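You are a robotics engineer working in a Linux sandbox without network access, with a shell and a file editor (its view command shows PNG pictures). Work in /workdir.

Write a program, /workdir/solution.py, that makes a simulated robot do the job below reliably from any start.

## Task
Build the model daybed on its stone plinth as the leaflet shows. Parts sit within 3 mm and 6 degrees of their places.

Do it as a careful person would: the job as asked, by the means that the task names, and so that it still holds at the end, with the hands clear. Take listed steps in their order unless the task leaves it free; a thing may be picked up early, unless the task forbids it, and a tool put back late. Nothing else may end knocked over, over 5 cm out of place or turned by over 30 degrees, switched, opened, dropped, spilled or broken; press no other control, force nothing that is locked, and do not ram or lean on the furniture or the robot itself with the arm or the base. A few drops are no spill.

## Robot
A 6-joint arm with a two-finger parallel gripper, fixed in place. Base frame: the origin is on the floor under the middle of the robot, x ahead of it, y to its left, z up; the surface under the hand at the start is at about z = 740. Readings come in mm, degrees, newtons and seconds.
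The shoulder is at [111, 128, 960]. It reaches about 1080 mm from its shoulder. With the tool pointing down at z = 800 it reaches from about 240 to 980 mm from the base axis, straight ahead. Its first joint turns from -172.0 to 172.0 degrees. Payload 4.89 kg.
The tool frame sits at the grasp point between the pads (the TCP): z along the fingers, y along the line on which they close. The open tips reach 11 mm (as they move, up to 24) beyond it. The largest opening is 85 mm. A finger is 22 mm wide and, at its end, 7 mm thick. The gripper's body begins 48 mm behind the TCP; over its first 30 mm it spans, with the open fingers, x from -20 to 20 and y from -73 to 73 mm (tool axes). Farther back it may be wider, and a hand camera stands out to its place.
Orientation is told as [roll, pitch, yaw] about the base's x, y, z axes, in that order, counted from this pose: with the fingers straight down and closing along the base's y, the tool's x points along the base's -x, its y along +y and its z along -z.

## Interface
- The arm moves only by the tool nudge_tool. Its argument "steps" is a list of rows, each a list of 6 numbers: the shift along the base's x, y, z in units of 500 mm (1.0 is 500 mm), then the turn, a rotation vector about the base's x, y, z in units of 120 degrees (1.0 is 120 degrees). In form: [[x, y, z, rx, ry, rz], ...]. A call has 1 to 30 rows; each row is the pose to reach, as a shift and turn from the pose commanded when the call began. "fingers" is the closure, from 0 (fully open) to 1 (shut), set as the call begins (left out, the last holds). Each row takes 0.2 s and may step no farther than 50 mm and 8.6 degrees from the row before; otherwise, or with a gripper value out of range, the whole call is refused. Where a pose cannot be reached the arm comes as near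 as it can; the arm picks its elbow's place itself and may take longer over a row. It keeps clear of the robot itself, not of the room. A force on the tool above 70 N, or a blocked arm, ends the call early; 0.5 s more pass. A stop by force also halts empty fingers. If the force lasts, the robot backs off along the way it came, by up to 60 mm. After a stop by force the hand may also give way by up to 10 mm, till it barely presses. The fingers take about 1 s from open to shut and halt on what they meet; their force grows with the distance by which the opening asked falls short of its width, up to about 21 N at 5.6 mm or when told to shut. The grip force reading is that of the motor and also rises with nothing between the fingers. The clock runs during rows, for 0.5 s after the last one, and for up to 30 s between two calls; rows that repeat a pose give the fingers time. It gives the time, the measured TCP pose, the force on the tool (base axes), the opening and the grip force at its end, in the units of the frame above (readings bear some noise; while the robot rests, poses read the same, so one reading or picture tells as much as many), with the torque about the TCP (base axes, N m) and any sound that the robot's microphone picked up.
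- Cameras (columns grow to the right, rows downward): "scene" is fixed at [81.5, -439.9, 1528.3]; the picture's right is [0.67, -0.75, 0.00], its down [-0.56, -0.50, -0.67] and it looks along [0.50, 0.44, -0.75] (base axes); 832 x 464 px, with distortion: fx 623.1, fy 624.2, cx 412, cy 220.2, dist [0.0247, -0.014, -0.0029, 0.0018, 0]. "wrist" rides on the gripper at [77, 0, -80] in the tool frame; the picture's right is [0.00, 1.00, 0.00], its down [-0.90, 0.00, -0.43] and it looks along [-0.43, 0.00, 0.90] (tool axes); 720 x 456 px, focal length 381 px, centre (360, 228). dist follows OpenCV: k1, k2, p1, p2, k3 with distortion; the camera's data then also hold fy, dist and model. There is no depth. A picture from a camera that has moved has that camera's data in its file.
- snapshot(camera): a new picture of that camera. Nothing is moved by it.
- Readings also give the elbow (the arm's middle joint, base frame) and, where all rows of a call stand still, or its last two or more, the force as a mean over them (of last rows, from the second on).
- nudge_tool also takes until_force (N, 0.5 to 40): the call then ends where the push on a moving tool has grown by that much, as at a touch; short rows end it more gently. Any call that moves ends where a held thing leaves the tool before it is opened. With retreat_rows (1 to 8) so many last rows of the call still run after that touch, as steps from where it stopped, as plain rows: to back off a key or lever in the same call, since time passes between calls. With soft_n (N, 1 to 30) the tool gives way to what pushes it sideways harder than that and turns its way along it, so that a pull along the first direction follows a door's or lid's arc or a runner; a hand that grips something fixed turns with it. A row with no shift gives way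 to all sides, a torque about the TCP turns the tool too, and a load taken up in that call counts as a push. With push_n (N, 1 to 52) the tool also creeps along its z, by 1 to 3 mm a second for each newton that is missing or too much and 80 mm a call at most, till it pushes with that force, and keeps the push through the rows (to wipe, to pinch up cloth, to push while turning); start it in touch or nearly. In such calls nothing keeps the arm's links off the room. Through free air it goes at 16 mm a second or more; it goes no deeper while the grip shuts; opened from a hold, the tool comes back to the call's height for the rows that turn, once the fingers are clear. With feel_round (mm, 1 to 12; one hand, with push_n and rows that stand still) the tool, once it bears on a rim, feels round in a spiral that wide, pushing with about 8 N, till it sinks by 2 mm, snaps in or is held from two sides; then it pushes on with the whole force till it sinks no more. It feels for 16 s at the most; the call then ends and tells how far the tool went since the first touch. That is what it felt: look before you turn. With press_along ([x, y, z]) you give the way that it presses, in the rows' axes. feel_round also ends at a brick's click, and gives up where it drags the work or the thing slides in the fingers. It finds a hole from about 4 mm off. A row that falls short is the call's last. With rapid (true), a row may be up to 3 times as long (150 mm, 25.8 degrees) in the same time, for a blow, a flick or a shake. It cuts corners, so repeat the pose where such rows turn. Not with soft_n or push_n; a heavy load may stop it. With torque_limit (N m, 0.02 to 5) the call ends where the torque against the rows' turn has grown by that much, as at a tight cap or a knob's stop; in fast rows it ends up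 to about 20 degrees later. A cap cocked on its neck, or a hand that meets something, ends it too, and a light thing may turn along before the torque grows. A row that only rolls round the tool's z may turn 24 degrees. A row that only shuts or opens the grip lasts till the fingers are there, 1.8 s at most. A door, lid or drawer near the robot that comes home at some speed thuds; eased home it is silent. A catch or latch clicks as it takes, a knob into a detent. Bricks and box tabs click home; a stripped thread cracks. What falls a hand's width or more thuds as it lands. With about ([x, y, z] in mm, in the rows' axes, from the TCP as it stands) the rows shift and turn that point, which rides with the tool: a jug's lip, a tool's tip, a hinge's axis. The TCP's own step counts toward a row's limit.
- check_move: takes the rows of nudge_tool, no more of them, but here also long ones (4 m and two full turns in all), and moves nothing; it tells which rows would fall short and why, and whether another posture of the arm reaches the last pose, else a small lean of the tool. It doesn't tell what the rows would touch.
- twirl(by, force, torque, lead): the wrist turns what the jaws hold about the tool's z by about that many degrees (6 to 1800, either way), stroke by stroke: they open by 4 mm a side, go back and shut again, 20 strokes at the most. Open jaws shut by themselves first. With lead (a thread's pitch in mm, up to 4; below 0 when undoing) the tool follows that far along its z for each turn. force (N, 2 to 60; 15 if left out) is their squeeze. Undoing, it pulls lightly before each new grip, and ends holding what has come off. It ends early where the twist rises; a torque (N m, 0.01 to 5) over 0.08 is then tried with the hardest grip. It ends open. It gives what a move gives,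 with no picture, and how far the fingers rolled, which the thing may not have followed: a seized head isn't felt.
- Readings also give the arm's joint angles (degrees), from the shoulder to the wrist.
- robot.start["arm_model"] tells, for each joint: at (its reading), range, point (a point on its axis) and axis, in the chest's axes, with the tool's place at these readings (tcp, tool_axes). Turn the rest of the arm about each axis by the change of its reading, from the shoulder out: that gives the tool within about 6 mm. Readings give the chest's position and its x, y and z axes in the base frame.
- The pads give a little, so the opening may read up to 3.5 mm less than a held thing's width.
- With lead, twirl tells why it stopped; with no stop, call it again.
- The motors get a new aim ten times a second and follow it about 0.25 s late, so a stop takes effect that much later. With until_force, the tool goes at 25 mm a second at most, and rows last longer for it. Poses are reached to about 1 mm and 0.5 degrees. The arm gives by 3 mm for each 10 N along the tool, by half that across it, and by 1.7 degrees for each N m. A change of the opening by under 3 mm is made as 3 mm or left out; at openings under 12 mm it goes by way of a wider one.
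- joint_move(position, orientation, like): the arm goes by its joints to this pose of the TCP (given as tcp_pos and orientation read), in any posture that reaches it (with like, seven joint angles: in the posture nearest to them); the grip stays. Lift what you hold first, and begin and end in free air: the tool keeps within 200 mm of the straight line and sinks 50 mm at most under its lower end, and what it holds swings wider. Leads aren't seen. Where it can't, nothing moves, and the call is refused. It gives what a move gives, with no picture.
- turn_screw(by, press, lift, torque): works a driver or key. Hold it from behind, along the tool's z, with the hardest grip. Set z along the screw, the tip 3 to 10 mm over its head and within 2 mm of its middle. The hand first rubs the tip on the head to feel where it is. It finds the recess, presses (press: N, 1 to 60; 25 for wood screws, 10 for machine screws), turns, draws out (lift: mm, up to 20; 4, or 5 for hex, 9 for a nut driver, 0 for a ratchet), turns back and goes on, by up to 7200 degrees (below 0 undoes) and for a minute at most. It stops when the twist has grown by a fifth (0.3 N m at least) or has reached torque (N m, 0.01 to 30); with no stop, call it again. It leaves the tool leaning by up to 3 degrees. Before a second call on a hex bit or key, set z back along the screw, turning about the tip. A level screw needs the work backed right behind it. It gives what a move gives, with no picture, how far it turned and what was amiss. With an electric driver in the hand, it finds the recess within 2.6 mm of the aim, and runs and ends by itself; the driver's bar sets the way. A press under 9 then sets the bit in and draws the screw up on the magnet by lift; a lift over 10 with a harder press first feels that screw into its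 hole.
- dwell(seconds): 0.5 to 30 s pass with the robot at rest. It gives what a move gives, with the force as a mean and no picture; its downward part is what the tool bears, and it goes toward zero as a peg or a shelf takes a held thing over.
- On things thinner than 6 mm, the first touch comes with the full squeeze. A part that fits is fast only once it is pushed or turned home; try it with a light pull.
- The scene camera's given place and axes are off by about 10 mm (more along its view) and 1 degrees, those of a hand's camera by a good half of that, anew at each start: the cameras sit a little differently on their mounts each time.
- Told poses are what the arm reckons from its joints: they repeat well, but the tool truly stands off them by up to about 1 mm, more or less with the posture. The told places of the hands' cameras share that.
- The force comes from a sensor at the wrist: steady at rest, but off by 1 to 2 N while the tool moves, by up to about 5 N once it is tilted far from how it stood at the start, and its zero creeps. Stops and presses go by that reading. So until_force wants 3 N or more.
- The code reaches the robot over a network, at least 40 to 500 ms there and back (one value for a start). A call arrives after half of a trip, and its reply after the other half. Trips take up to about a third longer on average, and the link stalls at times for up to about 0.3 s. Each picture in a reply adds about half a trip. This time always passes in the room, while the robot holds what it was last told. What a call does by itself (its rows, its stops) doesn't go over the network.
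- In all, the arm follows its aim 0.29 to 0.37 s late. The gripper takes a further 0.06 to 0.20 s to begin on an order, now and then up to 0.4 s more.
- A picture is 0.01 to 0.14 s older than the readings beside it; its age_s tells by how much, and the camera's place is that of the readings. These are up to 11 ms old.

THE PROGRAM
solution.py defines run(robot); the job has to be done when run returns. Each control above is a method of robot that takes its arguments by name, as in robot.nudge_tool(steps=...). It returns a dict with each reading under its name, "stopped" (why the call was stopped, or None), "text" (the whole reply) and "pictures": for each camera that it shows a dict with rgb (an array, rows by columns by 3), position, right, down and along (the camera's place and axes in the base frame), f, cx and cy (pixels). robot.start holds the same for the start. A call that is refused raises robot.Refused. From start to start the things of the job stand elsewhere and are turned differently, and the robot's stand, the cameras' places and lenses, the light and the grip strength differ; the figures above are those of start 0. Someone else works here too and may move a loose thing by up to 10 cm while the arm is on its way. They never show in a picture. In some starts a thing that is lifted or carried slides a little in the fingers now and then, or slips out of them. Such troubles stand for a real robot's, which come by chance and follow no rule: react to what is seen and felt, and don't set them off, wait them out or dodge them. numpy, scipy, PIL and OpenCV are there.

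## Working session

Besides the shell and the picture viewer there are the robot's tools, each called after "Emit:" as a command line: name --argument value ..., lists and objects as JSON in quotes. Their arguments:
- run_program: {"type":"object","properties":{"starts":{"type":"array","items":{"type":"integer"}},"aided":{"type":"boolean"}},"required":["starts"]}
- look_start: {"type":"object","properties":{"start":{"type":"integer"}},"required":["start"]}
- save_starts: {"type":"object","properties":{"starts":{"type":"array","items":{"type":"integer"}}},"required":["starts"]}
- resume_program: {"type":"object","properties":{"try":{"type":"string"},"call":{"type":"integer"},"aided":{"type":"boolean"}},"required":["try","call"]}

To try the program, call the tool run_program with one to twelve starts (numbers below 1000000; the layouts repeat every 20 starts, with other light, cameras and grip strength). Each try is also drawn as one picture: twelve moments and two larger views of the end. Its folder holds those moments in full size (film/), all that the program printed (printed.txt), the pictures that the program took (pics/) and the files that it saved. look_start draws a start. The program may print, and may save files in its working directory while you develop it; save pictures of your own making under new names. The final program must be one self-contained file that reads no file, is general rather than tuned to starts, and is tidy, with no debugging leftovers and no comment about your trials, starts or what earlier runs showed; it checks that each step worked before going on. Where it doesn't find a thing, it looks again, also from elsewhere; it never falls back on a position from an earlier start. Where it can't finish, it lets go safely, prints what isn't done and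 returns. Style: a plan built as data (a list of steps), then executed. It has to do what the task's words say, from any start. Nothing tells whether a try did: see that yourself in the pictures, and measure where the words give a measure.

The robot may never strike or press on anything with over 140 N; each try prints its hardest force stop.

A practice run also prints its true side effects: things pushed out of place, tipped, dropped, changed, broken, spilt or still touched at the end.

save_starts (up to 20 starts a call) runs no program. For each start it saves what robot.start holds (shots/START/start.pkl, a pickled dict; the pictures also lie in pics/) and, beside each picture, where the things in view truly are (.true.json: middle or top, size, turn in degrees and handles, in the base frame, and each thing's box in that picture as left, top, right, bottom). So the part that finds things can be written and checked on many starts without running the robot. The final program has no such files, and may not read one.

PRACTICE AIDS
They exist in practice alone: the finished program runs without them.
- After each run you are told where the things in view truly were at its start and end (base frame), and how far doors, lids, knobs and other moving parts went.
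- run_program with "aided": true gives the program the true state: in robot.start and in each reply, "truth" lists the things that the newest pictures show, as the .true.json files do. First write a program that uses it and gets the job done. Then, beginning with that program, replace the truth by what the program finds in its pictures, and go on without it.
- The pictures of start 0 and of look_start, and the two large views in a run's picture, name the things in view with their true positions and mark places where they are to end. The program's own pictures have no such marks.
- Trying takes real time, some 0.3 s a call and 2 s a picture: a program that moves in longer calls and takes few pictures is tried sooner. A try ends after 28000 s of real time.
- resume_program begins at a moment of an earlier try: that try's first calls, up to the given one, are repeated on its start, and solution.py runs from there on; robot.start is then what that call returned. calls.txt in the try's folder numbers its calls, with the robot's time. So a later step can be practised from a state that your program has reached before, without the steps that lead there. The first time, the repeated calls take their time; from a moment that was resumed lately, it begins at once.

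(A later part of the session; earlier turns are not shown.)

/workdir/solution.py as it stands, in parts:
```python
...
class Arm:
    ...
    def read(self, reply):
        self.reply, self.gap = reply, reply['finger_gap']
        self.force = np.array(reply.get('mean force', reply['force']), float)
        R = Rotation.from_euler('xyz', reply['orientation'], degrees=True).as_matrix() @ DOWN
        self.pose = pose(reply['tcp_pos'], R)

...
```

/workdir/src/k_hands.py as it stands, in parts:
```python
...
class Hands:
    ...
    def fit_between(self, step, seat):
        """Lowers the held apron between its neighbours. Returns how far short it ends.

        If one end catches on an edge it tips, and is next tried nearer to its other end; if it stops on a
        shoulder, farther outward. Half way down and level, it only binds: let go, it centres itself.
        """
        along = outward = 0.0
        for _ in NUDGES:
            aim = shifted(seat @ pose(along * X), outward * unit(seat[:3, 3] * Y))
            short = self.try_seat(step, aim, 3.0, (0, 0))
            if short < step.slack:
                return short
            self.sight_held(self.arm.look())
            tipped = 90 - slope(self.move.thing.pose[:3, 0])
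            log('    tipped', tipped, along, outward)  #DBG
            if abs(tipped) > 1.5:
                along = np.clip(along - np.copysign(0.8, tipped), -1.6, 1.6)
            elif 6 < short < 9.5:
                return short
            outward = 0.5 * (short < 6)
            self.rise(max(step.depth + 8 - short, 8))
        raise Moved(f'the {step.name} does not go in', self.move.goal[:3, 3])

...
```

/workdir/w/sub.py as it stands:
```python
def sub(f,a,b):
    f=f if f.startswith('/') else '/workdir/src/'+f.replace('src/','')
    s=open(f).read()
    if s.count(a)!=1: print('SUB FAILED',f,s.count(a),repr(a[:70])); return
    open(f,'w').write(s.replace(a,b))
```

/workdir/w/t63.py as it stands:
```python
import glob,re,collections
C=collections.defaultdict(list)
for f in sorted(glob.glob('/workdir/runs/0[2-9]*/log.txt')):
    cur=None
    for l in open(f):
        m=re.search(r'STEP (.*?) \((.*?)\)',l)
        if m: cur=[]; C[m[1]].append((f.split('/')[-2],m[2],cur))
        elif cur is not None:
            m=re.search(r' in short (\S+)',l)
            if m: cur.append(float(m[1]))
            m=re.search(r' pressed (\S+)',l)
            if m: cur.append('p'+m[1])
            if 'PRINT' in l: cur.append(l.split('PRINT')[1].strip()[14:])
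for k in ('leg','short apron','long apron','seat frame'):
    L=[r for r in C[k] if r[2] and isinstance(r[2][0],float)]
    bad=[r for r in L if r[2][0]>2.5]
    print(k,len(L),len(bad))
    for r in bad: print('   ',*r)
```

Emit:
run_program --starts '[170,178,141,161,163,164,165,166,167,169]'

```text
start 170: the program ran to its end; ended at 421 s after 230 calls; force stops 0; side effects: none; picture: runs/061_start170/film.png
truly, at the start (base frame, mm): stone plinth middle [518.0, 143.0, 748.0], turned 178.0 degrees; model leg middle [569.0, -282.0, 770.0], turned 113.0 degrees; model leg middle [718.0, -76.0, 770.0], turned -57.0 degrees; model leg middle [536.0, 22.0, 770.0], turned 143.0 degrees; model leg middle [795.0, -138.0, 773.0], turned 68.0 degrees; short apron middle [764.0, -269.0, 751.0], turned -13.0 degrees; long apron middle [700.0, 83.0, 756.0], turned -90.0 degrees; short apron middle [732.0, -177.0, 751.0], turned -80.0 degrees; long apron middle [750.0, 83.0, 756.0], turned -90.0 degrees; seat frame middle [659.0, 289.0, 746.0], turned 1.0 degrees; yellow model pad middle [715.0, 412.0, 746.0], turned -5.0 degrees; red model pad middle [464.0, 374.0, 746.0], turned 82.0 degrees; model backrest middle [805.0, 83.0, 764.0], turned -90.0 degrees; model armrest middle [555.0, -166.0, 760.0], turned 0.0 degrees; model armrest middle [555.0, -212.0, 760.0], turned 0.0 degrees; model bolster middle [390.0, -2.0, 747.0], turned -103.0 degrees
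truly, at the end (base frame, mm): stone plinth middle [518.0, 143.0, 748.0], turned 178.0 degrees; model leg middle [415.0, 191.0, 776.0], turned -92.0 degrees; model leg middle [620.0, 95.0, 776.0], turned -2.0 degrees; model leg middle [413.0, 101.0, 776.0], turned -92.0 degrees; model leg middle [623.0, 185.0, 776.0], turned 178.0 degrees; short apron middle [621.0, 140.0, 785.0], turned 88.0 degrees; long apron middle [519.0, 188.0, 785.0], turned -2.0 degrees; short apron middle [413.0, 145.0, 785.0], turned 88.0 degrees; long apron middle [516.0, 97.0, 785.0], turned -2.0 degrees; seat frame middle [518.0, 142.0, 802.0], turned 178.0 degrees; yellow model pad middle [715.0, 412.0, 746.0], turned -5.0 degrees; red model pad middle [464.0, 374.0, 746.0], turned 82.0 degrees; model backrest middle [805.0, 83.0, 764.0], turned -90.0 degrees; model armrest middle [555.0, -166.0, 760.0], turned 0.0 degrees; model armrest middle [555.0, -212.0, 760.0], turned 0.0 degrees; model bolster middle [390.0, -2.0, 747.0], turned -103.0 degrees

start 178: the program ran to its end; ended at 510 s after 278 calls; force stops 0; side effects: none; picture: runs/061_start178/film.png
truly, at the start (base frame, mm): stone plinth middle [467.0, -364.0, 748.0], turned -64.0 degrees; model leg middle [312.0, -587.0, 764.0], turned -35.0 degrees; model leg middle [494.0, -801.0, 773.0], turned -30.0 degrees; model leg middle [297.0, -733.0, 770.0], turned 55.0 degrees; model leg middle [249.0, -503.0, 770.0], turned 32.0 degrees; short apron middle [476.0, -747.0, 761.0], turned -135.0 degrees; long apron middle [589.0, -542.0, 756.0], turned -135.0 degrees; short apron middle [183.0, -736.0, 751.0], turned -33.0 degrees; long apron middle [624.0, -578.0, 756.0], turned -135.0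 degrees; seat frame middle [684.0, -320.0, 746.0], turned -43.0 degrees; yellow model pad middle [738.0, -217.0, 746.0], turned -46.0 degrees; red model pad middle [801.0, -178.0, 746.0], turned -43.0 degrees; model backrest middle [663.0, -617.0, 764.0], turned -135.0 degrees; model armrest middle [310.0, -616.0, 760.0], turned -45.0 degrees; model armrest middle [278.0, -648.0, 760.0], turned -45.0 degrees; model bolster middle [353.0, -803.0, 747.0], turned 72.0 degrees
truly, at the end (base frame, mm): stone plinth middle [467.0, -364.0, 748.0], turned -64.0 degrees; model leg middle [552.0, -438.0, 776.0], turned 26.0 degrees; model leg middle [471.0, -477.0, 776.0], turned -64.0 degrees; model leg middle [462.0, -251.0, 776.0], turned -153.0 degrees; model leg middle [380.0, -290.0, 776.0], turned -153.0 degrees; short apron middle [420.0, -270.0, 785.0], turned 26.0 degrees; long apron middle [507.0, -344.0, 785.0], turned 116.0 degrees; short apron middle [512.0, -457.0, 785.0], turned 26.0 degrees; long apron middle [425.0, -384.0, 785.0], turned -64.0 degrees; seat frame middle [467.0, -364.0, 802.0], turned -64.0 degrees; yellow model pad middle [738.0, -217.0, 746.0], turned -46.0 degrees; red model pad middle [801.0, -178.0, 746.0], turned -43.0 degrees; model backrest middle [663.0, -617.0, 764.0], turned -135.0 degrees; model armrest middle [310.0, -616.0, 760.0], turned -45.0 degrees; model armrest middle [278.0, -648.0, 760.0], turned -45.0 degrees; model bolster middle [353.0, -803.0, 747.0], turned 72.0 degrees
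Trying again: the long apron is not in the fingers
Trying again: the seat frame is not in the fingers

start 141: the program ran to its end; ended at 579 s after 282 calls; force stops 0; side effects: none; picture: runs/061_start141/film.png
truly, at the start (base frame, mm): stone plinth middle [596.0, 139.0, 748.0], turned 26.0 degrees; model leg middle [559.0, 306.0, 770.0], turned -171.0 degrees; model leg middle [860.0, -20.0, 770.0], turned 58.0 degrees; model leg middle [696.0, -210.0, 770.0], turned -64.0 degrees; model leg middle [678.0, -153.0, 770.0], turned -178.0 degrees; short apron middle [916.0, -129.0, 756.0], turned -125.0 degrees; long apron middle [850.0, 183.0, 756.0], turned -90.0 degrees; short apron middle [1035.0, -145.0, 751.0], turned -68.0 degrees; long apron middle [900.0, 183.0, 756.0], turned -90.0 degrees; seat frame middle [805.0, 405.0, 746.0], turned 6.0 degrees; yellow model pad middle [847.0, 529.0, 746.0], turned 0.0 degrees; red model pad middle [745.0, 594.0, 746.0], turned 6.0 degrees; model backrest middle [955.0, 183.0, 764.0], turned -90.0 degrees; model armrest middle [705.0, -66.0, 760.0], turned 0.0 degrees; model armrest middle [705.0, -112.0, 760.0], turned 0.0 degrees; model bolster middle [934.0, -210.0, 747.0], turned -88.0 degrees
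truly, at the end (base frame, mm): stone plinth middle [596.0, 139.0, 748.0], turned 26.0 degrees; model leg middle [482.0, 134.0, 776.0], turned -64.0 degrees; model leg middle [521.0, 53.0, 776.0], turned 26.0 degrees; model leg middle [708.0, 144.0, 776.0], turned 26.0 degrees; model leg middle [669.0, 225.0, 776.0], turned 26.0 degrees; short apron middle [502.0, 93.0, 785.0], turned -64.0 degrees; long apron middle [576.0, 179.0, 785.0], turned 26.0 degrees; short apron middle [688.0, 184.0, 785.0], turned -64.0 degrees; long apron middle [615.0, 98.0, 785.0], turned 26.0 degrees; seat frame middle [596.0, 139.0, 802.0], turned -154.0 degrees; yellow model pad middle [847.0, 529.0, 746.0], turned 0.0 degrees; red model pad middle [745.0, 594.0, 746.0], turned 6.0 degrees; model backrest middle [955.0, 183.0, 764.0], turned -90.0 degrees; model armrest middle [705.0, -66.0, 760.0], turned 0.0 degrees; model armrest middle [705.0, -112.0, 760.0], turned 0.0 degrees; model bolster middle [934.0, -210.0, 747.0], turned -88.0 degrees
Trying again: the seat frame is not in the fingers

start 161: the program ran to its end; ended at 449 s after 256 calls; force stops 0; side effects: none; picture: runs/061_start161/film.png
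truly, at the start (base frame, mm): stone plinth middle [596.0, 139.0, 748.0], turned 26.0 degrees; model leg middle [559.0, 306.0, 770.0], turned -171.0 degrees; model leg middle [860.0, -20.0, 770.0], turned 58.0 degrees; model leg middle [696.0, -210.0, 770.0], turned -64.0 degrees; model leg middle [678.0, -153.0, 770.0], turned -178.0 degrees; short apron middle [916.0, -129.0, 756.0], turned -125.0 degrees; long apron middle [850.0, 183.0, 756.0], turned -90.0 degrees; short apron middle [1035.0, -145.0, 751.0], turned -68.0 degrees; long apron middle [900.0, 183.0, 756.0], turned -90.0 degrees; seat frame middle [805.0, 405.0, 746.0], turned 6.0 degrees; yellow model pad middle [847.0, 529.0, 746.0], turned 0.0 degrees; red model pad middle [745.0, 594.0, 746.0], turned 6.0 degrees; model backrest middle [955.0, 183.0, 764.0], turned -90.0 degrees; model armrest middle [705.0, -66.0, 760.0], turned 0.0 degrees; model armrest middle [705.0, -112.0, 760.0], turned 0.0 degrees; model bolster middle [934.0, -210.0, 747.0], turned -88.0 degrees
truly, at the end (base frame, mm): stone plinth middle [596.0, 139.0, 748.0], turned 26.0 degrees; model leg middle [482.0, 134.0, 776.0], turned -154.0 degrees; model leg middle [522.0, 53.0, 776.0], turned 26.0 degrees; model leg middle [709.0, 144.0, 776.0], turned 26.0 degrees; model leg middle [670.0, 225.0, 776.0], turned -64.0 degrees; short apron middle [502.0, 93.0, 785.0], turned -64.0 degrees; short apron middle [690.0, 185.0, 785.0], turned 116.0 degrees; long apron middle [576.0, 180.0, 785.0], turned 26.0 degrees; seat frame middle [596.0, 139.0, 802.0], turned 26.0 degrees; yellow model pad middle [847.0, 529.0, 746.0], turned 0.0 degrees; red model pad middle [745.0, 594.0, 746.0], turned 6.0 degrees; model backrest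 middle [955.0, 183.0, 764.0], turned -90.0 degrees; model armrest middle [705.0, -66.0, 760.0], turned 0.0 degrees; model armrest middle [705.0, -112.0, 760.0], turned 0.0 degrees; model bolster middle [934.0, -210.0, 747.0], turned -88.0 degrees; model cushion middle [792.0, -195.0, 747.0], turned -94.0 degrees

start 163: the program ran to its end; ended at 563 s after 281 calls; force stops 0; side effects: none; picture: runs/061_start163/film.png
truly, at the start (base frame, mm): stone plinth middle [626.0, 186.0, 748.0], turned -92.0 degrees; model leg middle [769.0, 17.0, 770.0], turned -104.0 degrees; model leg middle [526.0, -137.0, 770.0], turned 76.0 degrees; model leg middle [724.0, -126.0, 770.0], turned 95.0 degrees; model leg middle [470.0, 140.0, 770.0], turned -146.0 degrees; short apron middle [925.0, -171.0, 751.0], turned -70.0 degrees; long apron middle [750.0, 183.0, 756.0], turned -90.0 degrees; short apron middle [838.0, -49.0, 754.0], turned -149.0 degrees; long apron middle [800.0, 183.0, 756.0], turned -90.0 degrees; seat frame middle [633.0, 413.0, 746.0], turned 3.0 degrees; yellow model pad middle [671.0, 518.0, 746.0], turned 3.0 degrees; red model pad middle [709.0, 586.0, 746.0], turned 176.0 degrees; model backrest middle [855.0, 183.0, 764.0], turned -90.0 degrees; model armrest middle [605.0, -66.0, 760.0], turned 0.0 degrees; model armrest middle [605.0, -112.0, 760.0], turned 0.0 degrees; model bolster middle [729.0, -67.0, 747.0], turned -94.0 degrees
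truly, at the end (base frame, mm): stone plinth middle [626.0, 186.0, 748.0], turned -92.0 degrees; model leg middle [669.0, 80.0, 776.0], turned -92.0 degrees; model leg middle [585.0, 291.0, 776.0], turned 89.0 degrees; model leg middle [578.0, 83.0, 776.0], turned 178.0 degrees; model leg middle [674.0, 288.0, 776.0], turned 178.0 degrees; short apron middle [629.0, 289.0, 785.0], turned -2.0 degrees; long apron middle [672.0, 183.0, 785.0], turned 88.0 degrees; short apron middle [623.0, 81.0, 785.0], turned 178.0 degrees; seat frame middle [627.0, 185.0, 802.0], turned -92.0 degrees; yellow model pad middle [671.0, 518.0, 746.0], turned 3.0 degrees; red model pad middle [709.0, 586.0, 746.0], turned 176.0 degrees; model backrest middle [855.0, 183.0, 764.0], turned -90.0 degrees; model armrest middle [605.0, -66.0, 760.0], turned 0.0 degrees; model armrest middle [605.0, -112.0, 760.0], turned 0.0 degrees; model bolster middle [729.0, -67.0, 747.0], turned -94.0 degrees; model bolster middle [795.0, -150.0, 747.0], turned -11.0 degrees
Trying again: the long apron is not in the fingers

start 164: the program ran to its end; ended at 641 s after 369 calls; force stops 0; side effects: none; picture: runs/061_start164/film.png
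truly, at the start (base frame, mm): stone plinth middle [576.0, 96.0, 748.0], turned -91.0 degrees; model leg middle [475.0, -84.0, 770.0], turned -109.0 degrees; model leg middle [452.0, 41.0, 770.0], turned -37.0 degrees; model leg middle [781.0, -151.0, 773.0], turned -158.0 degrees; model leg middle [732.0, -95.0, 757.0], turned 2.0 degrees; short apron middle [778.0, -249.0, 749.0], turned 129.0 degrees; long apron middle [700.0, 83.0, 756.0], turned -90.0 degrees; short apron middle [876.0, -247.0, 751.0], turned -81.0 degrees; long apron middle [750.0, 83.0, 756.0], turned -90.0 degrees; seat frame middle [609.0, 314.0, 746.0], turned -1.0 degrees; yellow model pad middle [550.0, 415.0, 746.0], turned 3.0 degrees; red model pad middle [558.0, 484.0, 746.0], turned -2.0 degrees; model backrest middle [805.0, 83.0, 764.0], turned -90.0 degrees; model armrest middle [555.0, -166.0, 760.0], turned 0.0 degrees; model armrest middle [555.0, -212.0, 760.0], turned 0.0 degrees; model bolster middle [742.0, -59.0, 747.0], turned -89.0 degrees
truly, at the end (base frame, mm): stone plinth middle [576.0, 96.0, 748.0], turned -91.0 degrees; model leg middle [533.0, 201.0, 776.0], turned -1.0 degrees; model leg middle [529.0, -7.0, 776.0], turned -1.0 degrees; model leg middle [619.0, -9.0, 776.0], turned 89.0 degrees; short apron middle [574.0, -9.0, 785.0], turned 179.0 degrees; long apron middle [530.0, 96.0, 785.0], turned 89.0 degrees; short apron middle [578.0, 199.0, 785.0], turned -1.0 degrees; long apron middle [621.0, 95.0, 785.0], turned 89.0 degrees; seat frame middle [576.0, 96.0, 802.0], turned -91.0 degrees; yellow model pad middle [550.0, 415.0, 746.0], turned 3.0 degrees; red model pad middle [558.0, 484.0, 746.0], turned -2.0 degrees; model backrest middle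 [805.0, 83.0, 764.0], turned -90.0 degrees; model armrest middle [555.0, -166.0, 760.0], turned 0.0 degrees; model armrest middle [555.0, -212.0, 760.0], turned 0.0 degrees; model bolster middle [742.0, -59.0, 747.0], turned -89.0 degrees; model cushion middle [553.0, -292.0, 747.0], turned 106.0 degrees
Trying again: the long apron does not go in

start 165: the program ran to its end; ended at 497 s after 260 calls; force stops 0; side effects: none; picture: runs/061_start165/film.png
truly, at the start (base frame, mm): stone plinth middle [681.0, -12.0, 748.0], turned -90.0 degrees; model leg middle [580.0, -94.0, 770.0], turned 111.0 degrees; model leg middle [740.0, -400.0, 770.0], turned 18.0 degrees; model leg middle [427.0, -62.0, 770.0], turned 172.0 degrees; model leg middle [547.0, -45.0, 770.0], turned 126.0 degrees; short apron middle [647.0, -201.0, 763.0], turned -35.0 degrees; long apron middle [800.0, -17.0, 756.0], turned -90.0 degrees; short apron middle [932.0, -386.0, 751.0], turned -98.0 degrees; long apron middle [850.0, -17.0, 756.0], turned -90.0 degrees; seat frame middle [655.0, 211.0, 746.0], turned 2.0 degrees; yellow model pad middle [887.0, 263.0, 746.0], turned 165.0 degrees; red model pad middle [660.0, 355.0, 746.0], turned 20.0 degrees; model backrest middle [905.0, -17.0, 764.0], turned -90.0 degrees; model armrest middle [655.0, -266.0, 760.0], turned 0.0 degrees; model armrest middle [655.0, -312.0, 760.0], turned 0.0 degrees; model bolster middle [512.0, -136.0, 747.0], turned -151.0 degrees
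truly, at the end (base frame, mm): stone plinth middle [681.0, -12.0, 748.0], turned -90.0 degrees; model leg middle [636.0, 91.0, 776.0], turned -180.0 degrees; model leg middle [726.0, 92.0, 776.0], turned 0.0 degrees; model leg middle [727.0, -116.0, 776.0], turned -89.0 degrees; model leg middle [637.0, -117.0, 776.0], turned -180.0 degrees; short apron middle [681.0, 92.0, 785.0], turned 0.0 degrees; long apron middle [727.0, -12.0, 785.0], turned 90.0 degrees; short apron middle [682.0, -117.0, 785.0], turned -180.0 degrees; long apron middle [636.0, -13.0, 785.0], turned 90.0 degrees; seat frame middle [681.0, -12.0, 802.0], turned -90.0 degrees; yellow model pad middle [887.0, 263.0, 746.0], turned 165.0 degrees; red model pad middle [660.0, 355.0, 746.0], turned 20.0 degrees; model backrest middle [905.0, -17.0, 764.0], turned -90.0 degrees; model armrest middle [655.0, -266.0, 760.0], turned 0.0 degrees; model armrest middle [655.0, -312.0, 760.0], turned 0.0 degrees; model bolster middle [512.0, -136.0, 747.0], turned -151.0 degrees

start 166: the program ran to its end; ended at 601 s after 306 calls; force stops 0; side effects: none; picture: runs/061_start166/film.png
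truly, at the start (base frame, mm): stone plinth middle [675.0, 146.0, 748.0], turned -91.0 degrees; model leg middle [757.0, -146.0, 770.0], turned 30.0 degrees; model leg middle [818.0, -177.0, 770.0], turned 78.0 degrees; model leg middle [572.0, -53.0, 770.0], turned -87.0 degrees; model leg middle [716.0, 2.0, 755.0], turned 100.0 degrees; short apron middle [865.0, -92.0, 761.0], turned -90.0 degrees; long apron middle [800.0, 133.0, 756.0], turned -90.0 degrees; short apron middle [952.0, -97.0, 753.0], turned -9.0 degrees; long apron middle [523.0, 77.0, 751.0], turned -61.0 degrees; seat frame middle [724.0, 358.0, 746.0], turned 0.0 degrees; yellow model pad middle [819.0, 463.0, 746.0], turned -3.0 degrees; red model pad middle [645.0, 542.0, 746.0], turned 0.0 degrees; model backrest middle [905.0, 133.0, 764.0], turned -90.0 degrees; model armrest middle [655.0, -116.0, 760.0], turned 0.0 degrees; model armrest middle [655.0, -162.0, 760.0], turned 0.0 degrees; model bolster middle [508.0, -165.0, 747.0], turned -149.0 degrees
truly, at the end (base frame, mm): stone plinth middle [675.0, 146.0, 748.0], turned -91.0 degrees; model leg middle [722.0, 249.0, 776.0], turned 89.0 degrees; model leg middle [717.0, 41.0, 776.0], turned 179.0 degrees; model leg middle [627.0, 43.0, 776.0], turned 89.0 degrees; model leg middle [632.0, 251.0, 776.0], turned 89.0 degrees; short apron middle [677.0, 249.0, 785.0], turned 178.0 degrees; long apron middle [629.0, 147.0, 785.0], turned 89.0 degrees; short apron middle [672.0, 42.0, 785.0], turned -1.0 degrees; long apron middle [720.0, 144.0, 785.0], turned -91.0 degrees; seat frame middle [675.0, 146.0, 802.0], turned -92.0 degrees; yellow model pad middle [819.0, 463.0, 746.0], turned -3.0 degrees; red model pad middle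 [645.0, 542.0, 746.0], turned 0.0 degrees; model backrest middle [905.0, 133.0, 764.0], turned -90.0 degrees; model armrest middle [655.0, -116.0, 760.0], turned 0.0 degrees; model armrest middle [655.0, -162.0, 760.0], turned 0.0 degrees; model bolster middle [508.0, -165.0, 747.0], turned -149.0 degrees
Trying again: the seat frame is not in the fingers

start 167: the program ran to its end; ended at 521 s after 285 calls; force stops 0; side effects: none; picture: runs/061_start167/film.png
truly, at the start (base frame, mm): stone plinth middle [508.0, -461.0, 748.0], turned -135.0 degrees; model leg middle [270.0, -776.0, 770.0], turned 33.0 degrees; model leg middle [564.0, -832.0, 770.0], turned 30.0 degrees; model leg middle [304.0, -807.0, 770.0], turned 115.0 degrees; model leg middle [423.0, -399.0, 770.0], turned -43.0 degrees; short apron middle [468.0, -914.0, 751.0], turned -158.0 degrees; long apron middle [369.0, -300.0, 751.0], turned -173.0 degrees; short apron middle [433.0, -749.0, 754.0], turned 39.0 degrees; long apron middle [624.0, -578.0, 756.0], turned -135.0 degrees; seat frame middle [698.0, -359.0, 746.0], turned -45.0 degrees; yellow model pad middle [722.0, -208.0, 746.0], turned 128.0 degrees; red model pad middle [833.0, -209.0, 746.0], turned -39.0 degrees; model backrest middle [663.0, -617.0, 764.0], turned -135.0 degrees; model armrest middle [310.0, -616.0, 760.0], turned -45.0 degrees; model armrest middle [278.0, -648.0, 760.0], turned -45.0 degrees; model bolster middle [205.0, -490.0, 747.0], turned -74.0 degrees
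truly, at the end (base frame, mm): stone plinth middle [508.0, -461.0, 748.0], turned -135.0 degrees; model leg middle [402.0, -503.0, 776.0], turned 135.0 degrees; model leg middle [466.0, -567.0, 776.0], turned -45.0 degrees; model leg middle [613.0, -419.0, 776.0], turned -135.0 degrees; model leg middle [550.0, -355.0, 776.0], turned 45.0 degrees; short apron middle [434.0, -535.0, 785.0], turned -45.0 degrees; long apron middle [540.0, -493.0, 785.0], turned 45.0 degrees; short apron middle [582.0, -387.0, 785.0], turned -45.0 degrees; long apron middle [476.0, -429.0, 785.0], turned 45.0 degrees; seat frame middle [509.0, -461.0, 802.0], turned -135.0 degrees; yellow model pad middle [722.0, -208.0, 746.0], turned 128.0 degrees; red model pad middle [833.0, -209.0, 746.0], turned -39.0 degrees; model backrest middle [663.0, -617.0, 764.0], turned -135.0 degrees; model armrest middle [310.0, -616.0, 760.0], turned -45.0 degrees; model armrest middle [278.0, -648.0, 760.0], turned -45.0 degrees; model bolster middle [205.0, -490.0, 747.0], turned -74.0 degrees

start 169: the program ran to its end; ended at 468 s after 260 calls; force stops 0; side effects: none; picture: runs/061_start169/film.png
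truly, at the start (base frame, mm): stone plinth middle [685.0, 33.0, 748.0], turned -90.0 degrees; model leg middle [504.0, 50.0, 770.0], turned -152.0 degrees; model leg middle [843.0, 176.0, 770.0], turned 180.0 degrees; model leg middle [548.0, -35.0, 770.0], turned 44.0 degrees; model leg middle [845.0, -107.0, 770.0], turned -86.0 degrees; short apron middle [865.0, -192.0, 761.0], turned -90.0 degrees; long apron middle [800.0, 33.0, 756.0], turned -90.0 degrees; short apron middle [952.0, -250.0, 748.0], turned -85.0 degrees; long apron middle [850.0, 33.0, 756.0], turned -90.0 degrees; seat frame middle [701.0, 261.0, 746.0], turned -2.0 degrees; yellow model pad middle [729.0, 368.0, 746.0], turned 2.0 degrees; red model pad middle [723.0, 444.0, 746.0], turned 0.0 degrees; model backrest middle [905.0, 33.0, 764.0], turned -90.0 degrees; model armrest middle [655.0, -216.0, 760.0], turned 0.0 degrees; model armrest middle [655.0, -262.0, 760.0], turned 0.0 degrees; model bolster middle [791.0, -227.0, 747.0], turned -118.0 degrees
truly, at the end (base frame, mm): stone plinth middle [685.0, 33.0, 748.0], turned -90.0 degrees; model leg middle [730.0, 137.0, 776.0], turned -90.0 degrees; model leg middle [730.0, -71.0, 776.0], turned 180.0 degrees; model leg middle [640.0, 137.0, 776.0], turned -90.0 degrees; model leg middle [640.0, -71.0, 776.0], turned -89.0 degrees; short apron middle [685.0, 138.0, 785.0], turned -180.0 degrees; long apron middle [731.0, 33.0, 785.0], turned 90.0 degrees; short apron middle [685.0, -71.0, 785.0], turned 0.0 degrees; long apron middle [640.0, 32.0, 785.0], turned 90.0 degrees; seat frame middle [685.0, 33.0, 802.0], turned -90.0 degrees; yellow model pad middle [729.0, 368.0, 746.0], turned 2.0 degrees; red model pad middle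 [723.0, 444.0, 746.0], turned 0.0 degrees; model backrest middle [905.0, 33.0, 764.0], turned -90.0 degrees; model armrest middle [655.0, -216.0, 760.0], turned 0.0 degrees; model armrest middle [655.0, -262.0, 760.0], turned 0.0 degrees; model bolster middle [791.0, -227.0, 747.0], turned -118.0 degrees
```

```bash
cd /workdir; for d in runs/061_*; do echo == $d; awk '/STEP short apron/{p=1} p' $d/log.txt | grep -E "STEP|in short|tipped|slid|PRINT|pressed" | cut -c1-140 | sed 's/from .*//' | awk '{$1="";$2="";print}' | tr -s ' ' ; done | head -190
```

```text
== runs/061_start141
 STEP short apron (-103.50 0 34)
 in short 0.36 force [-1.7 -0.6 5.9] at [ 0.13 -0.2 -0.84 -0.33 -0.17 -0.02]
 slid [-105.83 -0.49 33.46] [0.4 0.5 4.1] False
 STEP short apron (103.50 0 34) None
 STEP short apron (103.50 0 34)
 in short -0.07 force [-0.7 0.7 5. ] at [ 0.88 0.04 -0.82 0.07 0.01 -0.17]
 slid [105.22 -0.29 33.28] [-2.3 -1.3 4. ] False
 STEP long apron (0 -45.60 34)
 in short 0.39 force [-2. 0.2 5.3] at [ 0.75 0.17 -0.22 0.23 -0.45 0.17]
 STEP long apron (0 45.60 34)
 in short 0.91 force [-0.9 0.2 7. ] at [ 0.94 0.02 -0.59 0.15 -0.07 0.15]
 STEP seat frame (0 0 56)
 PRINT Trying again: the seat frame is not in the fingers
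 STEP seat frame (0 0 56) None
 STEP seat frame (0 0 56)
 in short 0.52 force [-1.5 -0.4 1.6] at [ 0.79 0. 0.37 -0.06 -0.11 0.1 ]
== runs/061_start161
 STEP short apron (-103.50 0 34)
 in short -0.30 force [-0.1 -0.2 0.2] at [ 0.46 -0.61 -0.3 -0.1 0.15 0.09]
 slid [-105.46 -0.28 34.5 ] [ 0.6 -0.5 -0.9] False
 STEP short apron (103.50 0 34) None
 STEP short apron (103.50 0 34)
 in short 0.07 force [-1.1 0.2 4. ] at [ 0.03 0.11 -0.92 0.23 -0.05 0.16]
 slid [105.18 0.42 33.28] [-0.8 -0.9 2.5] False
 STEP long apron (0 -45.60 34)
 in short 0.11 force [0.3 0.2 5.8] at [-0.23 0.55 -1.85 -0.14 0.52 0.23]
 STEP long apron (0 45.60 34)
 in short 0.20 force [ 1.3 -0.6 5.5] at [ 0.54 0.45 -1.12 0.03 -0.07 -0.2 ]
 STEP seat frame (0 0 56)
 in short 0.13 force [0.8 0.1 0.3] at [ 0.69 0.14 -0.02 -0.14 -0.15 -0.03]
== runs/061_start163
 STEP short apron (-103.50 0 34)
 in short 0.84 force [-0.3 0.3 5.9] at [-0.37 0.39 -0.31 0.05 0.2 -0.06]
 slid [-104.59 0.3 33.69] [-0.8 -1.7 5.7] False
 STEP short apron (103.50 0 34)
 in short 0.55 force [-0.2 -0.8 5.3] at [ 0.25 -0.62 -0.56 -0.19 -0.1 -0.21]
 slid [105.01 0.58 33.34] [0. 2. 5.4] False
 STEP long apron (0 -45.60 34)
 PRINT Trying again: the long apron is not in the fingers
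 STEP long apron (0 -45.60 34) None
 STEP long apron (0 -45.60 34)
 in short 0.84 force [ 0.5 -0.3 1.6] at [ 0.53 0.26 1.1 0.36 -0.13 -0.19]
 STEP long apron (0 45.60 34) None
 STEP long apron (0 45.60 34)
 in short 0.84 force [-1.3 0. 6.2] at [ 0.26 0.22 -0.59 -0.16 0.09 0.26]
 STEP seat frame (0 0 56)
 in short 1.22 force [-0.5 -0.1 4.3] at [ 0.28 -0.13 0.2 -0.19 0.16 0.05]
== runs/061_start164
 STEP short apron (-103.50 0 34)
 in short 0.18 force [-0.6 -0.2 5.3] at [ 0.61 0.17 -0.75 -0.13 0.05 -0.17]
 slid [-104.85 0.28 33.35] [ 0.1 -1. 3.5] False
 STEP short apron (103.50 0 34) None
 STEP short apron (103.50 0 34)
 in short 1.64 force [-1.3 0.2 9. ] at [-0.26 -0.16 -0.46 0.24 0.1 -0.12]
 slid [105.14 0.28 33.64] [-0.2 3.1 6.4] False
 pressed 1.10 [-1. 0.3 7.2]
 STEP long apron (0 -45.60 34)
 in short 3.41 force [ 0. -0.1 2.3] at [ 0.38 -0.09 3.38 0.18 -0.1 0.03]
 tipped -3.30 0.00 0.00
 in short 3.34 force [ 0. -0.1 2.3] at [ 0.28 -0.02 3.4 0.12 0. -0.08]
 tipped -3.24 0.80 0.50
 in short 15.53 force [ 0.3 -0.8 2.1] at [ 0.72 0.06 15.22 -0.49 -0.08 -0.03]
 tipped 0.52 1.60 0.50
 in short 15.51 force [ 0.3 -0.6 1.7] at [ 0.98 0.28 15.39 -0.18 0.11 -0.06]
 tipped 0.22 1.60 0.00
 in short 15.29 force [ 0. -0.3 1.5] at [ 0.3 -0.37 15.04 -0.28 0.11 -0.07]
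 tipped 0.23 1.60 0.00
 in short 15.34 force [ 0.2 -0.7 1.9] at [ 0.3 -0.03 15.28 -0.09 -0.09 -0.05]
 tipped 0.06 1.60 0.00
 PRINT Trying again: the long apron does not go in
 STEP long apron (0 -45.60 34)
 in short 3.86 force [0.1 0.2 1.8] at [-0.41 -0.15 3.88 0.02 -0.18 0.21]
 tipped -3.31 0.00 0.00
 in short -0.23 force [0.7 1.5 4.9] at [-0.06 0.2 -1.31 -0.35 0.13 -0.24]
 STEP long apron (0 45.60 34)
 in short -1.12 force [-0.1 -0.8 3. ] at [-0.12 0.19 -1.22 0.51 -0.09 0.16]
 STEP seat frame (0 0 56)
 in short 1.22 force [-1.7 -0.8 5.1] at [ 0.06 0.09 -0.19 -0.07 -0.11 0.05]
== runs/061_start165
 STEP short apron (-103.50 0 34)
 in short 1.70 force [-1.3 0.1 7.6] at [ 0.56 -0.16 -0.07 -0.05 0.25 -0.05]
 slid [-104.62 0.87 34.03] [ 0.5 -2.2 5.1] False
 pressed 0.62 [-1.1 0.4 5. ]
 STEP short apron (103.50 0 34) None
 STEP short apron (103.50 0 34)
 in short 2.27 force [-1.5 1.1 7.9] at [ 0.01 -0.06 0.32 -0.37 0.02 -0.13]
 slid [104.28 0.6 34.22] [0.9 2. 5.7] False
 pressed -0.18 [0. 0.3 1.9]
 STEP long apron (0 -45.60 34)
 in short 0.40 force [-1. 0.7 6. ] at [ 0.01 -0.22 -1.08 -0.14 0.23 -0.06]
 STEP long apron (0 45.60 34)
 in short -0.46 force [-0.9 1.1 5.7] at [ 0.56 -0.1 -1.71 -0.32 -0.19 -0.05]
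 STEP seat frame (0 0 56)
 in short 1.61 force [-1.6 0.7 7.1] at [-0.04 0.27 -0.22 -0.13 0.32 -0.24]
 pressed -0.96 [-0.5 0.3 1.5]
== runs/061_start166
 STEP short apron (-103.50 0 34)
 in short 1.21 force [ 0.7 -0.4 5.6] at [ 0.07 0.15 -0.14 -0.22 0.17 -0.33]
 slid [-104.71 -0. 34.36] [ 0.6 -2.6 4.1] False
 STEP short apron (103.50 0 34) None
 STEP short apron (103.50 0 34) None
 STEP short apron (103.50 0 34) None
 STEP short apron (103.50 0 34)
 in short 0.57 force [-0.6 -1.2 5.3] at [ 0.21 -0.51 -0.78 -0.09 -0.11 0.07]
 slid [105.52 0. 33.42] [0.3 0.8 2.5] False
 STEP long apron (0 -45.60 34)
 in short 0.59 force [0.2 0.1 4.5] at [-0.37 0.18 -0.25 0.16 -0.11 0.09]
 STEP long apron (0 45.60 34)
 in short -0.02 force [-0.3 -0.4 4.8] at [ 0.13 -0.28 -1.21 0.12 0.01 -0.18]
 STEP seat frame (0 0 56)
 PRINT Trying again: the seat frame is not in the fingers
 STEP seat frame (0 0 56)
 in short 1.95 force [-0.7 -0.8 6.1] at [ 0.02 -0.09 0.24 -0.04 0.02 0.03]
 pressed -0.27 [ 0.9 -0.4 1.3]
== runs/061_start167
 STEP short apron (-103.50 0 34) None
 STEP short apron (-103.50 0 34)
 in short 1.74 force [0.3 1.2 6.2] at [ 0.4 0.64 0.16 0.37 -0.31 0.13]
 slid [-105.19 -0.24 34.16] [-0.9 -1.1 3.9] False
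 pressed 0.20 [ 1. -0.8 0.6]
 STEP short apron (103.50 0 34) None
 STEP short apron (103.50 0 34)
 in short 2.41 force [1.6 0.5 5.8] at [ 0.03 -0.28 0.32 -0.01 0.13 0.01]
 slid [104.72 0.3 34.42] [2.8 1.1 4.1] False
 pressed 1.58 [0.3 1.4 5.8]
 STEP long apron (0 -45.60 34)
 in short 0.15 force [-0.3 0.4 3.7] at [ 0.42 -0.19 -0.6 0.1 -0.39 -0.02]
 STEP long apron (0 45.60 34)
 in short 0.97 force [-0.7 1.7 5.2] at [-0.19 -0.03 -0.43 -0.18 0.03 0.06]
 STEP seat frame (0 0 56)
 in short 0.83 force [ 0.3 -0.6 -0.8] at [-0.76 -0.78 0.82 -0.08 -0.28 0.06]
== runs/061_start169
 STEP short apron (-103.50 0 34)
 in short 1.08 force [-0.1 1. 6.3] at [ 0.74 -0.38 -0.45 0.1 -0.07 -0. ]
 slid [-104.44 0.64 33.55] [0.1 0.4 2.6] True
 STEP short apron (103.50 0 34) None
 STEP short apron (103.50 0 34)
 in short 1.44 force [-1.6 0.6 6.8] at [ 0.21 -0.05 -0.36 0.06 -0.19 -0.16]
 slid [104.04 0.31 33.64] [-1. 2.4 5.3] False
 STEP long apron (0 -45.60 34)
 in short -0.98 force [-0.5 0.4 2.9] at [-0.21 -0.27 -1.41 -0.11 0.19 0.15]
 STEP long apron (0 45.60 34)
 in short -1.07 force [-0.7 0.9 3.4] at [-0.1 0.06 -1.93 -0.28 -0.1 0.04]
 STEP seat frame (0 0 56)
 in short 1.73 force [-2.7 0.5 6.4] at [ 0.18 0.16 0.05 -0.01 0.02 0.14]
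 pressed -0.43 [-0.2 0.4 1.1]
== runs/061_start170
 STEP short apron (-103.50 0 34)
 in short -0.73 force [-0.5 0. 2.9] at [-0.23 -0.12 -1.12 0.23 -0.02 -0.2 ]
 slid [-105.3 -0.27 33.18] [-1.3 0.2 1.1] False
 STEP short apron (103.50 0 34)
 in short -0.99 force [-0.2 -0.2 1. ] at [ 0.08 0.28 -0.99 -0.03 -0.3 0.2 ]
 slid [105.41 0.43 34.19] [ 0.1 0.2 -0.2] False
 STEP long apron (0 -45.60 34)
 in short 0.01 force [-0.5 0. 5.8] at [ 0.32 0.26 -1.04 -0.01 -0.21 0.01]
 STEP long apron (0 45.60 34)
 in short -0.49 force [0. 0.2 0.9] at [ 0.2 0. -0.22 -0.02 -0.38 0.21]
 STEP seat frame (0 0 56)
 in short 0.28 force [0.1 0.4 0.2] at [-0.02 0.04 0.28 0.04 -0.08 0.08]
== runs/061_start178
 STEP short apron (-103.50 0 34)
 in short 0.63 force [-0.8 1.1 7.2] at [ 0.37 0.19 -1.07 -0.21 -0.26 0. ]
 slid [-104.75 0.23 32.83] [ 2.2 -0.5 4. ] False
 STEP short apron (103.50 0 34)
 in short 0.68 force [ 0.3 -0.5 4.1] at [ 0.43 -0.29 -0.2 -0.16 0.11 0.1 ]
 slid [104.85 0.4 33.8 ] [0.2 1.2 2.7] True
 STEP long apron (0 -45.60 34)
 PRINT Trying again: the long apron is not in the fingers
 STEP long apron (0 -45.60 34)
 in short 0.72 force [-0.7 0.5 5.8] at [ 0.21 -0.27 -0.12 -0.51 -0.13 0.05]
 STEP long apron (0 45.60 34) None
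 STEP long apron (0 45.60 34)
 in short 0.78 force [-0.8 -0.7 7.5] at [ 0.22 -0.66 -0.61 -0.37 -0.38 -0.18]
 STEP seat frame (0 0 56)
 PRINT Trying again: the seat frame is not in the fingers
 STEP seat frame (0 0 56)
 in short 1.73 force [-0.7 2. 6.2] at [ 0.37 -0.25 0.08 0.01 -0.23 0.16]
 pressed -0.46 [0.1 0.5 1. ]
```

```bash
cd /workdir && python3 w/t63.py | cut -c1-220 | awk '/^long apron/{p=1} /^seat frame/{p=0} p'; grep -n "LONG_APRON\|long apron" -A8 src/c_parts.py | head -70; grep -B14 -A40 "in short 3.41" runs/061_start164/log.txt | cut -c1-150
```

```text
long apron 338 30
    028_start54 0 45.60 34 [3.55, -0.83]
    028_start60 0 -45.60 34 [16.44, 16.21, 16.14, 15.94, 16.02, 16.26, 'the long apron does not go in']
    028_start60 0 45.60 34 [16.59, 16.39, 16.55, 16.58, 16.54, 17.09, 'the long apron does not go in']
    030_start107 0 -45.60 34 [4.13, 0.46]
    030_start109 0 45.60 34 [9.68, -0.47]
    031_start111 0 -45.60 34 [4.88, -0.01]
    048_start169 0 -45.60 34 [3.84, -0.52]
    048_start170 0 45.60 34 [7.64, 16.78, 'the plinth is not where it was']
    048_start170 0 45.60 34 [16.41, 16.33, 'the plinth is not where it was']
    048_start170 0 45.60 34 [7.71, 12.91, 10.92, 5.61, 9.88, 8.77, 'the long apron does not go in']
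    048_start170 0 45.60 34 [12.42, 5.84, 12.92, 10.65, 6.09, 11.96, 'the long apron does not go in']
    048_start170 0 45.60 34 [7.72, 11.28, 11.1, 5.68, 7.42, 8.04, 'the long apron does not go in']
    048_start170 0 45.60 34 [6.94, 7.41, 12.87, 11.0, 6.44, 12.86, 'the long apron does not go in']
    048_start170 0 45.60 34 [7.55, 8.4, 13.54, 15.8, 13.35, 10.62, 'the long apron does not go in']
    048_start178 0 45.60 34 [7.73, 14.43, 8.16, 11.11, 10.66, 10.45, 'the long apron does not go in']
    048_start178 0 45.60 34 [21.89, 19.99, 20.03, 21.18, 14.8, 19.27, 'the long apron does not go in']
    048_start178 0 45.60 34 [18.73, 18.87, 19.14, 19.13, 14.14, 19.03, 'the long apron does not go in']
    048_start178 0 45.60 34 [18.7, 18.47, 18.93, 18.88, 14.37, 19.28, 'the long apron does not go in']
    048_start178 0 45.60 34 [18.82, 18.19, 18.36, 18.98, 13.96, 19.37, 'the long apron does not go in']
    048_start178 0 45.60 34 [14.32, 18.96, 19.17, 19.0, 14.73, 18.87, 'the long apron does not go in']
    048_start178 0 45.60 34 [18.98, 18.89, 20.08, 19.02, 18.51, 19.1, 'the long apron does not go in']
    048_start178 0 45.60 34 [18.87, 18.91, 18.6, 18.73, 18.57, 18.97, 'the long apron does not go in']
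    048_start178 0 45.60 34 [18.99, 18.91, 18.85, 18.93, 13.96, 18.77, 'the long apron does not go in']
    048_start178 0 45.60 34 [18.52, 18.65, 19.08, 19.21, 18.16, 18.64, 'the long apron does not go in']
    048_start178 0 45.60 34 [18.83, 18.69, 18.93, 18.46, 18.42, 19.05, 'the long apron does not go in']
    048_start178 0 45.60 34 [18.33, 18.76, 18.43, 19.33, 14.09, 19.16, 'the long apron does not go in']
    048_start178 0 45.60 34 [18.67, 18.34, 18.27, 18.61, 18.59, 18.75, 'the long apron does not go in']
    048_start178 0 45.60 34 [18.2, 18.53, 19.83, 18.6, 18.49, 18.53, 'the long apron does not go in', ' long apron does not go in. Not put in: long apron, seat frame, yellow pad, red pad, bolster, bolster, low table, cus
    061_start164 0 -45.60 34 [3.41, 3.34, 15.53, 15.51, 15.29, 15.34, 'the long apron does not go in']
    061_start164 0 -45.60 34 [3.86, -0.23]
38:LONG_APRON = Solid([box(both(113), both(9), (17, 22)), *valance(94, 5, 17)],
39-                   [rim(circle(3.6, x), z) for x in both(PIN_X) for z in (17, 22)])
40-FRAME = Solid([box(both(115), (s * 38, s * 56), (0, 12)) for s in (-1, 1)]
41-              + [box((s * 97, s * 115), both(38), (0, 12)) for s in (-1, 1)]
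42-              + [box((x - 7, x + 7), both(38), (0, 8)) for x in (-BAR_X, 0, BAR_X)],
43-              [rim(circle(3.6, x, y), 12) for x, y in PINS]
44-              + [rim(oblong(12.5, 3, x, 47), 12) for x in both(55)]
45-              + [rim(oblong(3, 20.5, x, -5), 12) for x in both(106)], spacing=3.0)
46-RED_PAD, YELLOW_PAD = (Solid([padded(96.5, 18.5, 12, colour)], spacing=3.0) for colour in (CLOTH, YELLOW))
--
74:          'long apron': [pose((0, y, 5)) for y in (-55, -105)]}
75-LEDGES = [pose((x, y, 22), turn(Z, yaw))
76-          for x, y, yaw in ((-114, -80, 180), (114, -80, 0), (170, -15, 180), (279, -15, 0))]
77-# The parts of another kit stand to the right: a rack of posts, a roof and a base.
78-OTHER_KIT = Solid([box((450, 590), (-314, -234), (0, 12), colour=PLAIN),
79-                   box((461, 579), (-307, -241), (0, 160), colour=PLAIN),
80-                   stack(*[([(520, -92) + radius * heading(a)[:2] for a in range(0, 360, 60)], z)
81-                           for radius, z in ((98, 0), (98, 14), (12, 70))], colour=PLAIN),
82-                   box((615, 860), (-340, -100), (0, 60), colour=PLAIN)])
--
167:    Kind('long apron', LONG_APRON, 2, 2, rolled(0, 71, 180),
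168-         [Pinch(1, both(9), mirrored(40), (11, 15)), Pinch(1, both(9), mirrored(0, 20, 60, 75), (11, 15), 1),
169-          Pinch(1, both(9), mirrored(0, 40, 75), (20,), 1, rough=True),
170-          Pinch(1, both(3), mirrored(19, 56), (8, 11), 0.5, rough=True),
171-          *(Pinch(2, (-0.4, 23.2), mirrored(19, 56), (-1.2 * s,), 1, rough=True, roll=19 * s) for s in (-1, 1))],
172:         perches=teetering(LONG_APRON, both(50), (0, -80)), parks=rolled(71, 119)),
173-    Kind('backrest', BACKREST, 1, 2, rolled(0, 90, 40),
174-         [Pinch(1, both(4), mirrored(45), (24, 29)), Pinch(1, both(4), mirrored(0, 60), (24, 29), 1),
175-          Pinch(2, (10, 45), mirrored(0, 25), mirrored(1, 2.5), rough=True),
176-          Pinch(2, (10, 39), mirrored(82, 100), mirrored(1, 2.5), 1, rough=True)],
177-         rail=True, perches=propped(30, -20, 20), parks=rolled(90)),
178-    Kind('low table', LOW_TABLE, 1, 2, rolled(0, 90, 180),
179-         [Pinch(1, both(23), mirrored(0, 15), (12, 16)), Pinch(0, both(35), mirrored(0, 10), (12, 16), 0.2),
180-          Pinch(0, both(35), range(-18, 19, 6), (12, 16, 20), 1, rough=True),
 396.9 #075     pressed 1.10 [-1.   0.3  7.2]
 398.4 #076     model [-0.14 -1.48  0.16] 0.18 0.75
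 398.4 #076     inspect [-0.16 -0.2   0.03  0.02  0.63 -0.31] 0.99 1.00
 398.4 #076 STEP long apron (0 -45.60 34) from [750.  83. 756.] cost 0.5 w18 tip[40, 0, 11] tilt 0/0 gaps 36/30 drop 0.0
 404.0 #077     confirm [ 0.16  0.21 -0.08] 0.04 0.84
 408.9 #077     took short 0.28 error [ 0.38 -0.18  0.29] gap 18.00 force [-0.07 -0.12  0.77]
 410.4 #078     held [ 0.   -0.03  1.88 -0.   -0.28 -0.  ] 0.77 0.98 1.00
 419.1 #079     held [ 0.01 -0.02  0.04 -0.    0.24 -0.  ] 0.96 0.96 0.99
 419.1 #079     model [ 0.11 -0.02 -0.21] 0.15 0.81
 419.1 #079     miss [1.05 0.4  0.87]
 421.2 #080     held [ 0.01 -0.02  0.05 -0.    0.28 -0.  ] 0.95 0.96 1.00
 421.2 #080     model [-0.13  0.14 -0.17] 0.06 0.79
 421.2 #080     miss [0.24 0.36 0.74]
 424.3 #080   !stopped stopped in row 9: the force on the tool changed by as much as was asked; the commanded pose now lies on the row's line, as far 
 424.3 #080     in short 3.41 force [ 0.  -0.1  2.3] at [ 0.38 -0.09  3.38  0.18 -0.1   0.03]
 424.3 #081     held [-0.01 -0.03 -0.11 -0.   -3.13 -0.01] 0.71 0.96 0.98
 424.3 #081     tipped -3.30 0.00 0.00
 427.3 #082     held [-0.01 -0.02  0.05 -0.   -0.2  -0.01] 0.94 0.96 0.97
 427.3 #082     model [0.16 0.05 0.04] 0.14 0.74
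 427.3 #082     miss [1.2  0.28 0.53]
 429.4 #083     held [-0.01 -0.02  0.03 -0.   -0.21 -0.01] 0.95 0.95 0.97
 429.4 #083     model [-0.02 -0.03 -0.2 ] 0.02 0.73
 429.4 #083     miss [0.64 0.09 0.13]
 431.3 #084     held [-0.01 -0.02  0.06 -0.   -0.19 -0.01] 0.96 0.97 0.98
 431.3 #084     model [-0.05 -0.08 -0.06] 0.02 0.74
 431.3 #084     miss [0.74 0.1  0.4 ]
 433.2 #085     held [-0.01 -0.02  0.05 -0.   -0.22 -0.01] 0.94 0.94 0.96
 433.2 #085     model [0.26 0.06 0.02] 0.08 0.75
 433.2 #085     miss [1.38 0.09 0.38]
 437.5 #085   !stopped stopped in row 8: the force on the tool changed by as much as was asked; the commanded pose now lies on the row's line, as far 
 437.5 #085     in short 3.34 force [ 0.  -0.1  2.3] at [ 0.28 -0.02  3.4   0.12  0.   -0.08]
 437.5 #086     held [-0.59 -0.06 -0.75 -0.   -3.08 -0.08] 0.69 0.96 0.96
 437.5 #086     tipped -3.24 0.80 0.50
 440.7 #087     held [ 0.    0.    0.06  0.   -0.11  0.  ] 0.93 0.94 0.94
 440.7 #087     model [-0.13  0.13 -0.07] 0.02 0.77
 440.7 #087     miss [0.7  0.41 1.09]
 442.6 #088     held [ 0.    0.01  0.1   0.   -0.1   0.  ] 0.95 0.95 0.95
 442.6 #088     model [ 0.14  0.05 -0.02] 0.01 0.76
 442.6 #088     miss [0.47 0.22 0.49]
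 444.8 #088   !stopped stopped in row 5: the force on the tool changed by as much as was asked; the commanded pose now lies on the row's line, as far 
 444.8 #088     in short 15.53 force [ 0.3 -0.8  2.1] at [ 0.72  0.06 15.22 -0.49 -0.08 -0.03]
 444.8 #089     held [ 0.01  0.01 -0.06  0.    0.65  0.01] 0.93 0.93 0.95
 444.8 #089     tipped 0.52 1.60 0.50
 447.8 #090     held [ 0.01  0.   -0.07  0.    0.73  0.  ] 0.95 0.96 0.94
 447.8 #090     model [ 0.2  -0.14  0.02] 0.12 0.72
 447.8 #090     miss [0.78 0.13 1.42]
 449.7 #091     held [ 0.01  0.01 -0.02  0.    0.79  0.  ] 0.95 0.95 0.95
 449.7 #091     model [-0.41 -0.05  0.  ] 0.02 0.73
 449.7 #091     miss [0.24 0.18 0.52]
 451.7 #091   !stopped stopped in row 5: the force on the tool changed by as much as was asked; the commanded pose now lies on the row's line, as far 
 451.7 #091     in short 15.51 force [ 0.3 -0.6  1.7] at [ 0.98  0.28 15.39 -0.18  0.11 -0.06]
 451.7 #092     held [ 0.01  0.   -0.19  0.    1.04  0.01] 0.92 0.93 0.93
 451.7 #092     tipped 0.22 1.60 0.00
 454.7 #093     held [ 0.01  0.   -0.16  0.    0.94  0.01] 0.93 0.93 0.94
 454.7 #093     model [0.29 0.03 0.03] 0.07 0.74
```

```bash
cd /workdir && python3 - <<'E'
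exec(open('w/sub.py').read())
sub('k_hands.py', """        If one end catches on an edge it tips, and is next tried nearer to its other end; if it stops on a
        shoulder, farther outward. Half way down and level, it only binds: let go, it centres itself.
""", """        If one end catches on an edge it tips, and is next tried nearer to its other end; if it stands on the
        pins, nearer to the middle; if it stops on a shoulder, farther outward. Half way down and level, it only
        binds: let go, it centres itself.
""")
sub('k_hands.py', """                along = np.clip(along - np.copysign(0.8, tipped), -1.6, 1.6)
            elif 6 < short < 9.5:
                return short
""", """                along = np.clip(along - np.copysign(0.8, tipped), -1.3, 1.3)
            elif short > 9.5:
                along /= 3
            elif short > 6:
                return short
""")
E
./final.sh; python3 w/lint.py; awk 'length>120' solution.py; wc solution.py; cp -r src w/src_v8; cp solution.py w/final_v8.py
```

```text
  2568  15837 125682 solution.py
```

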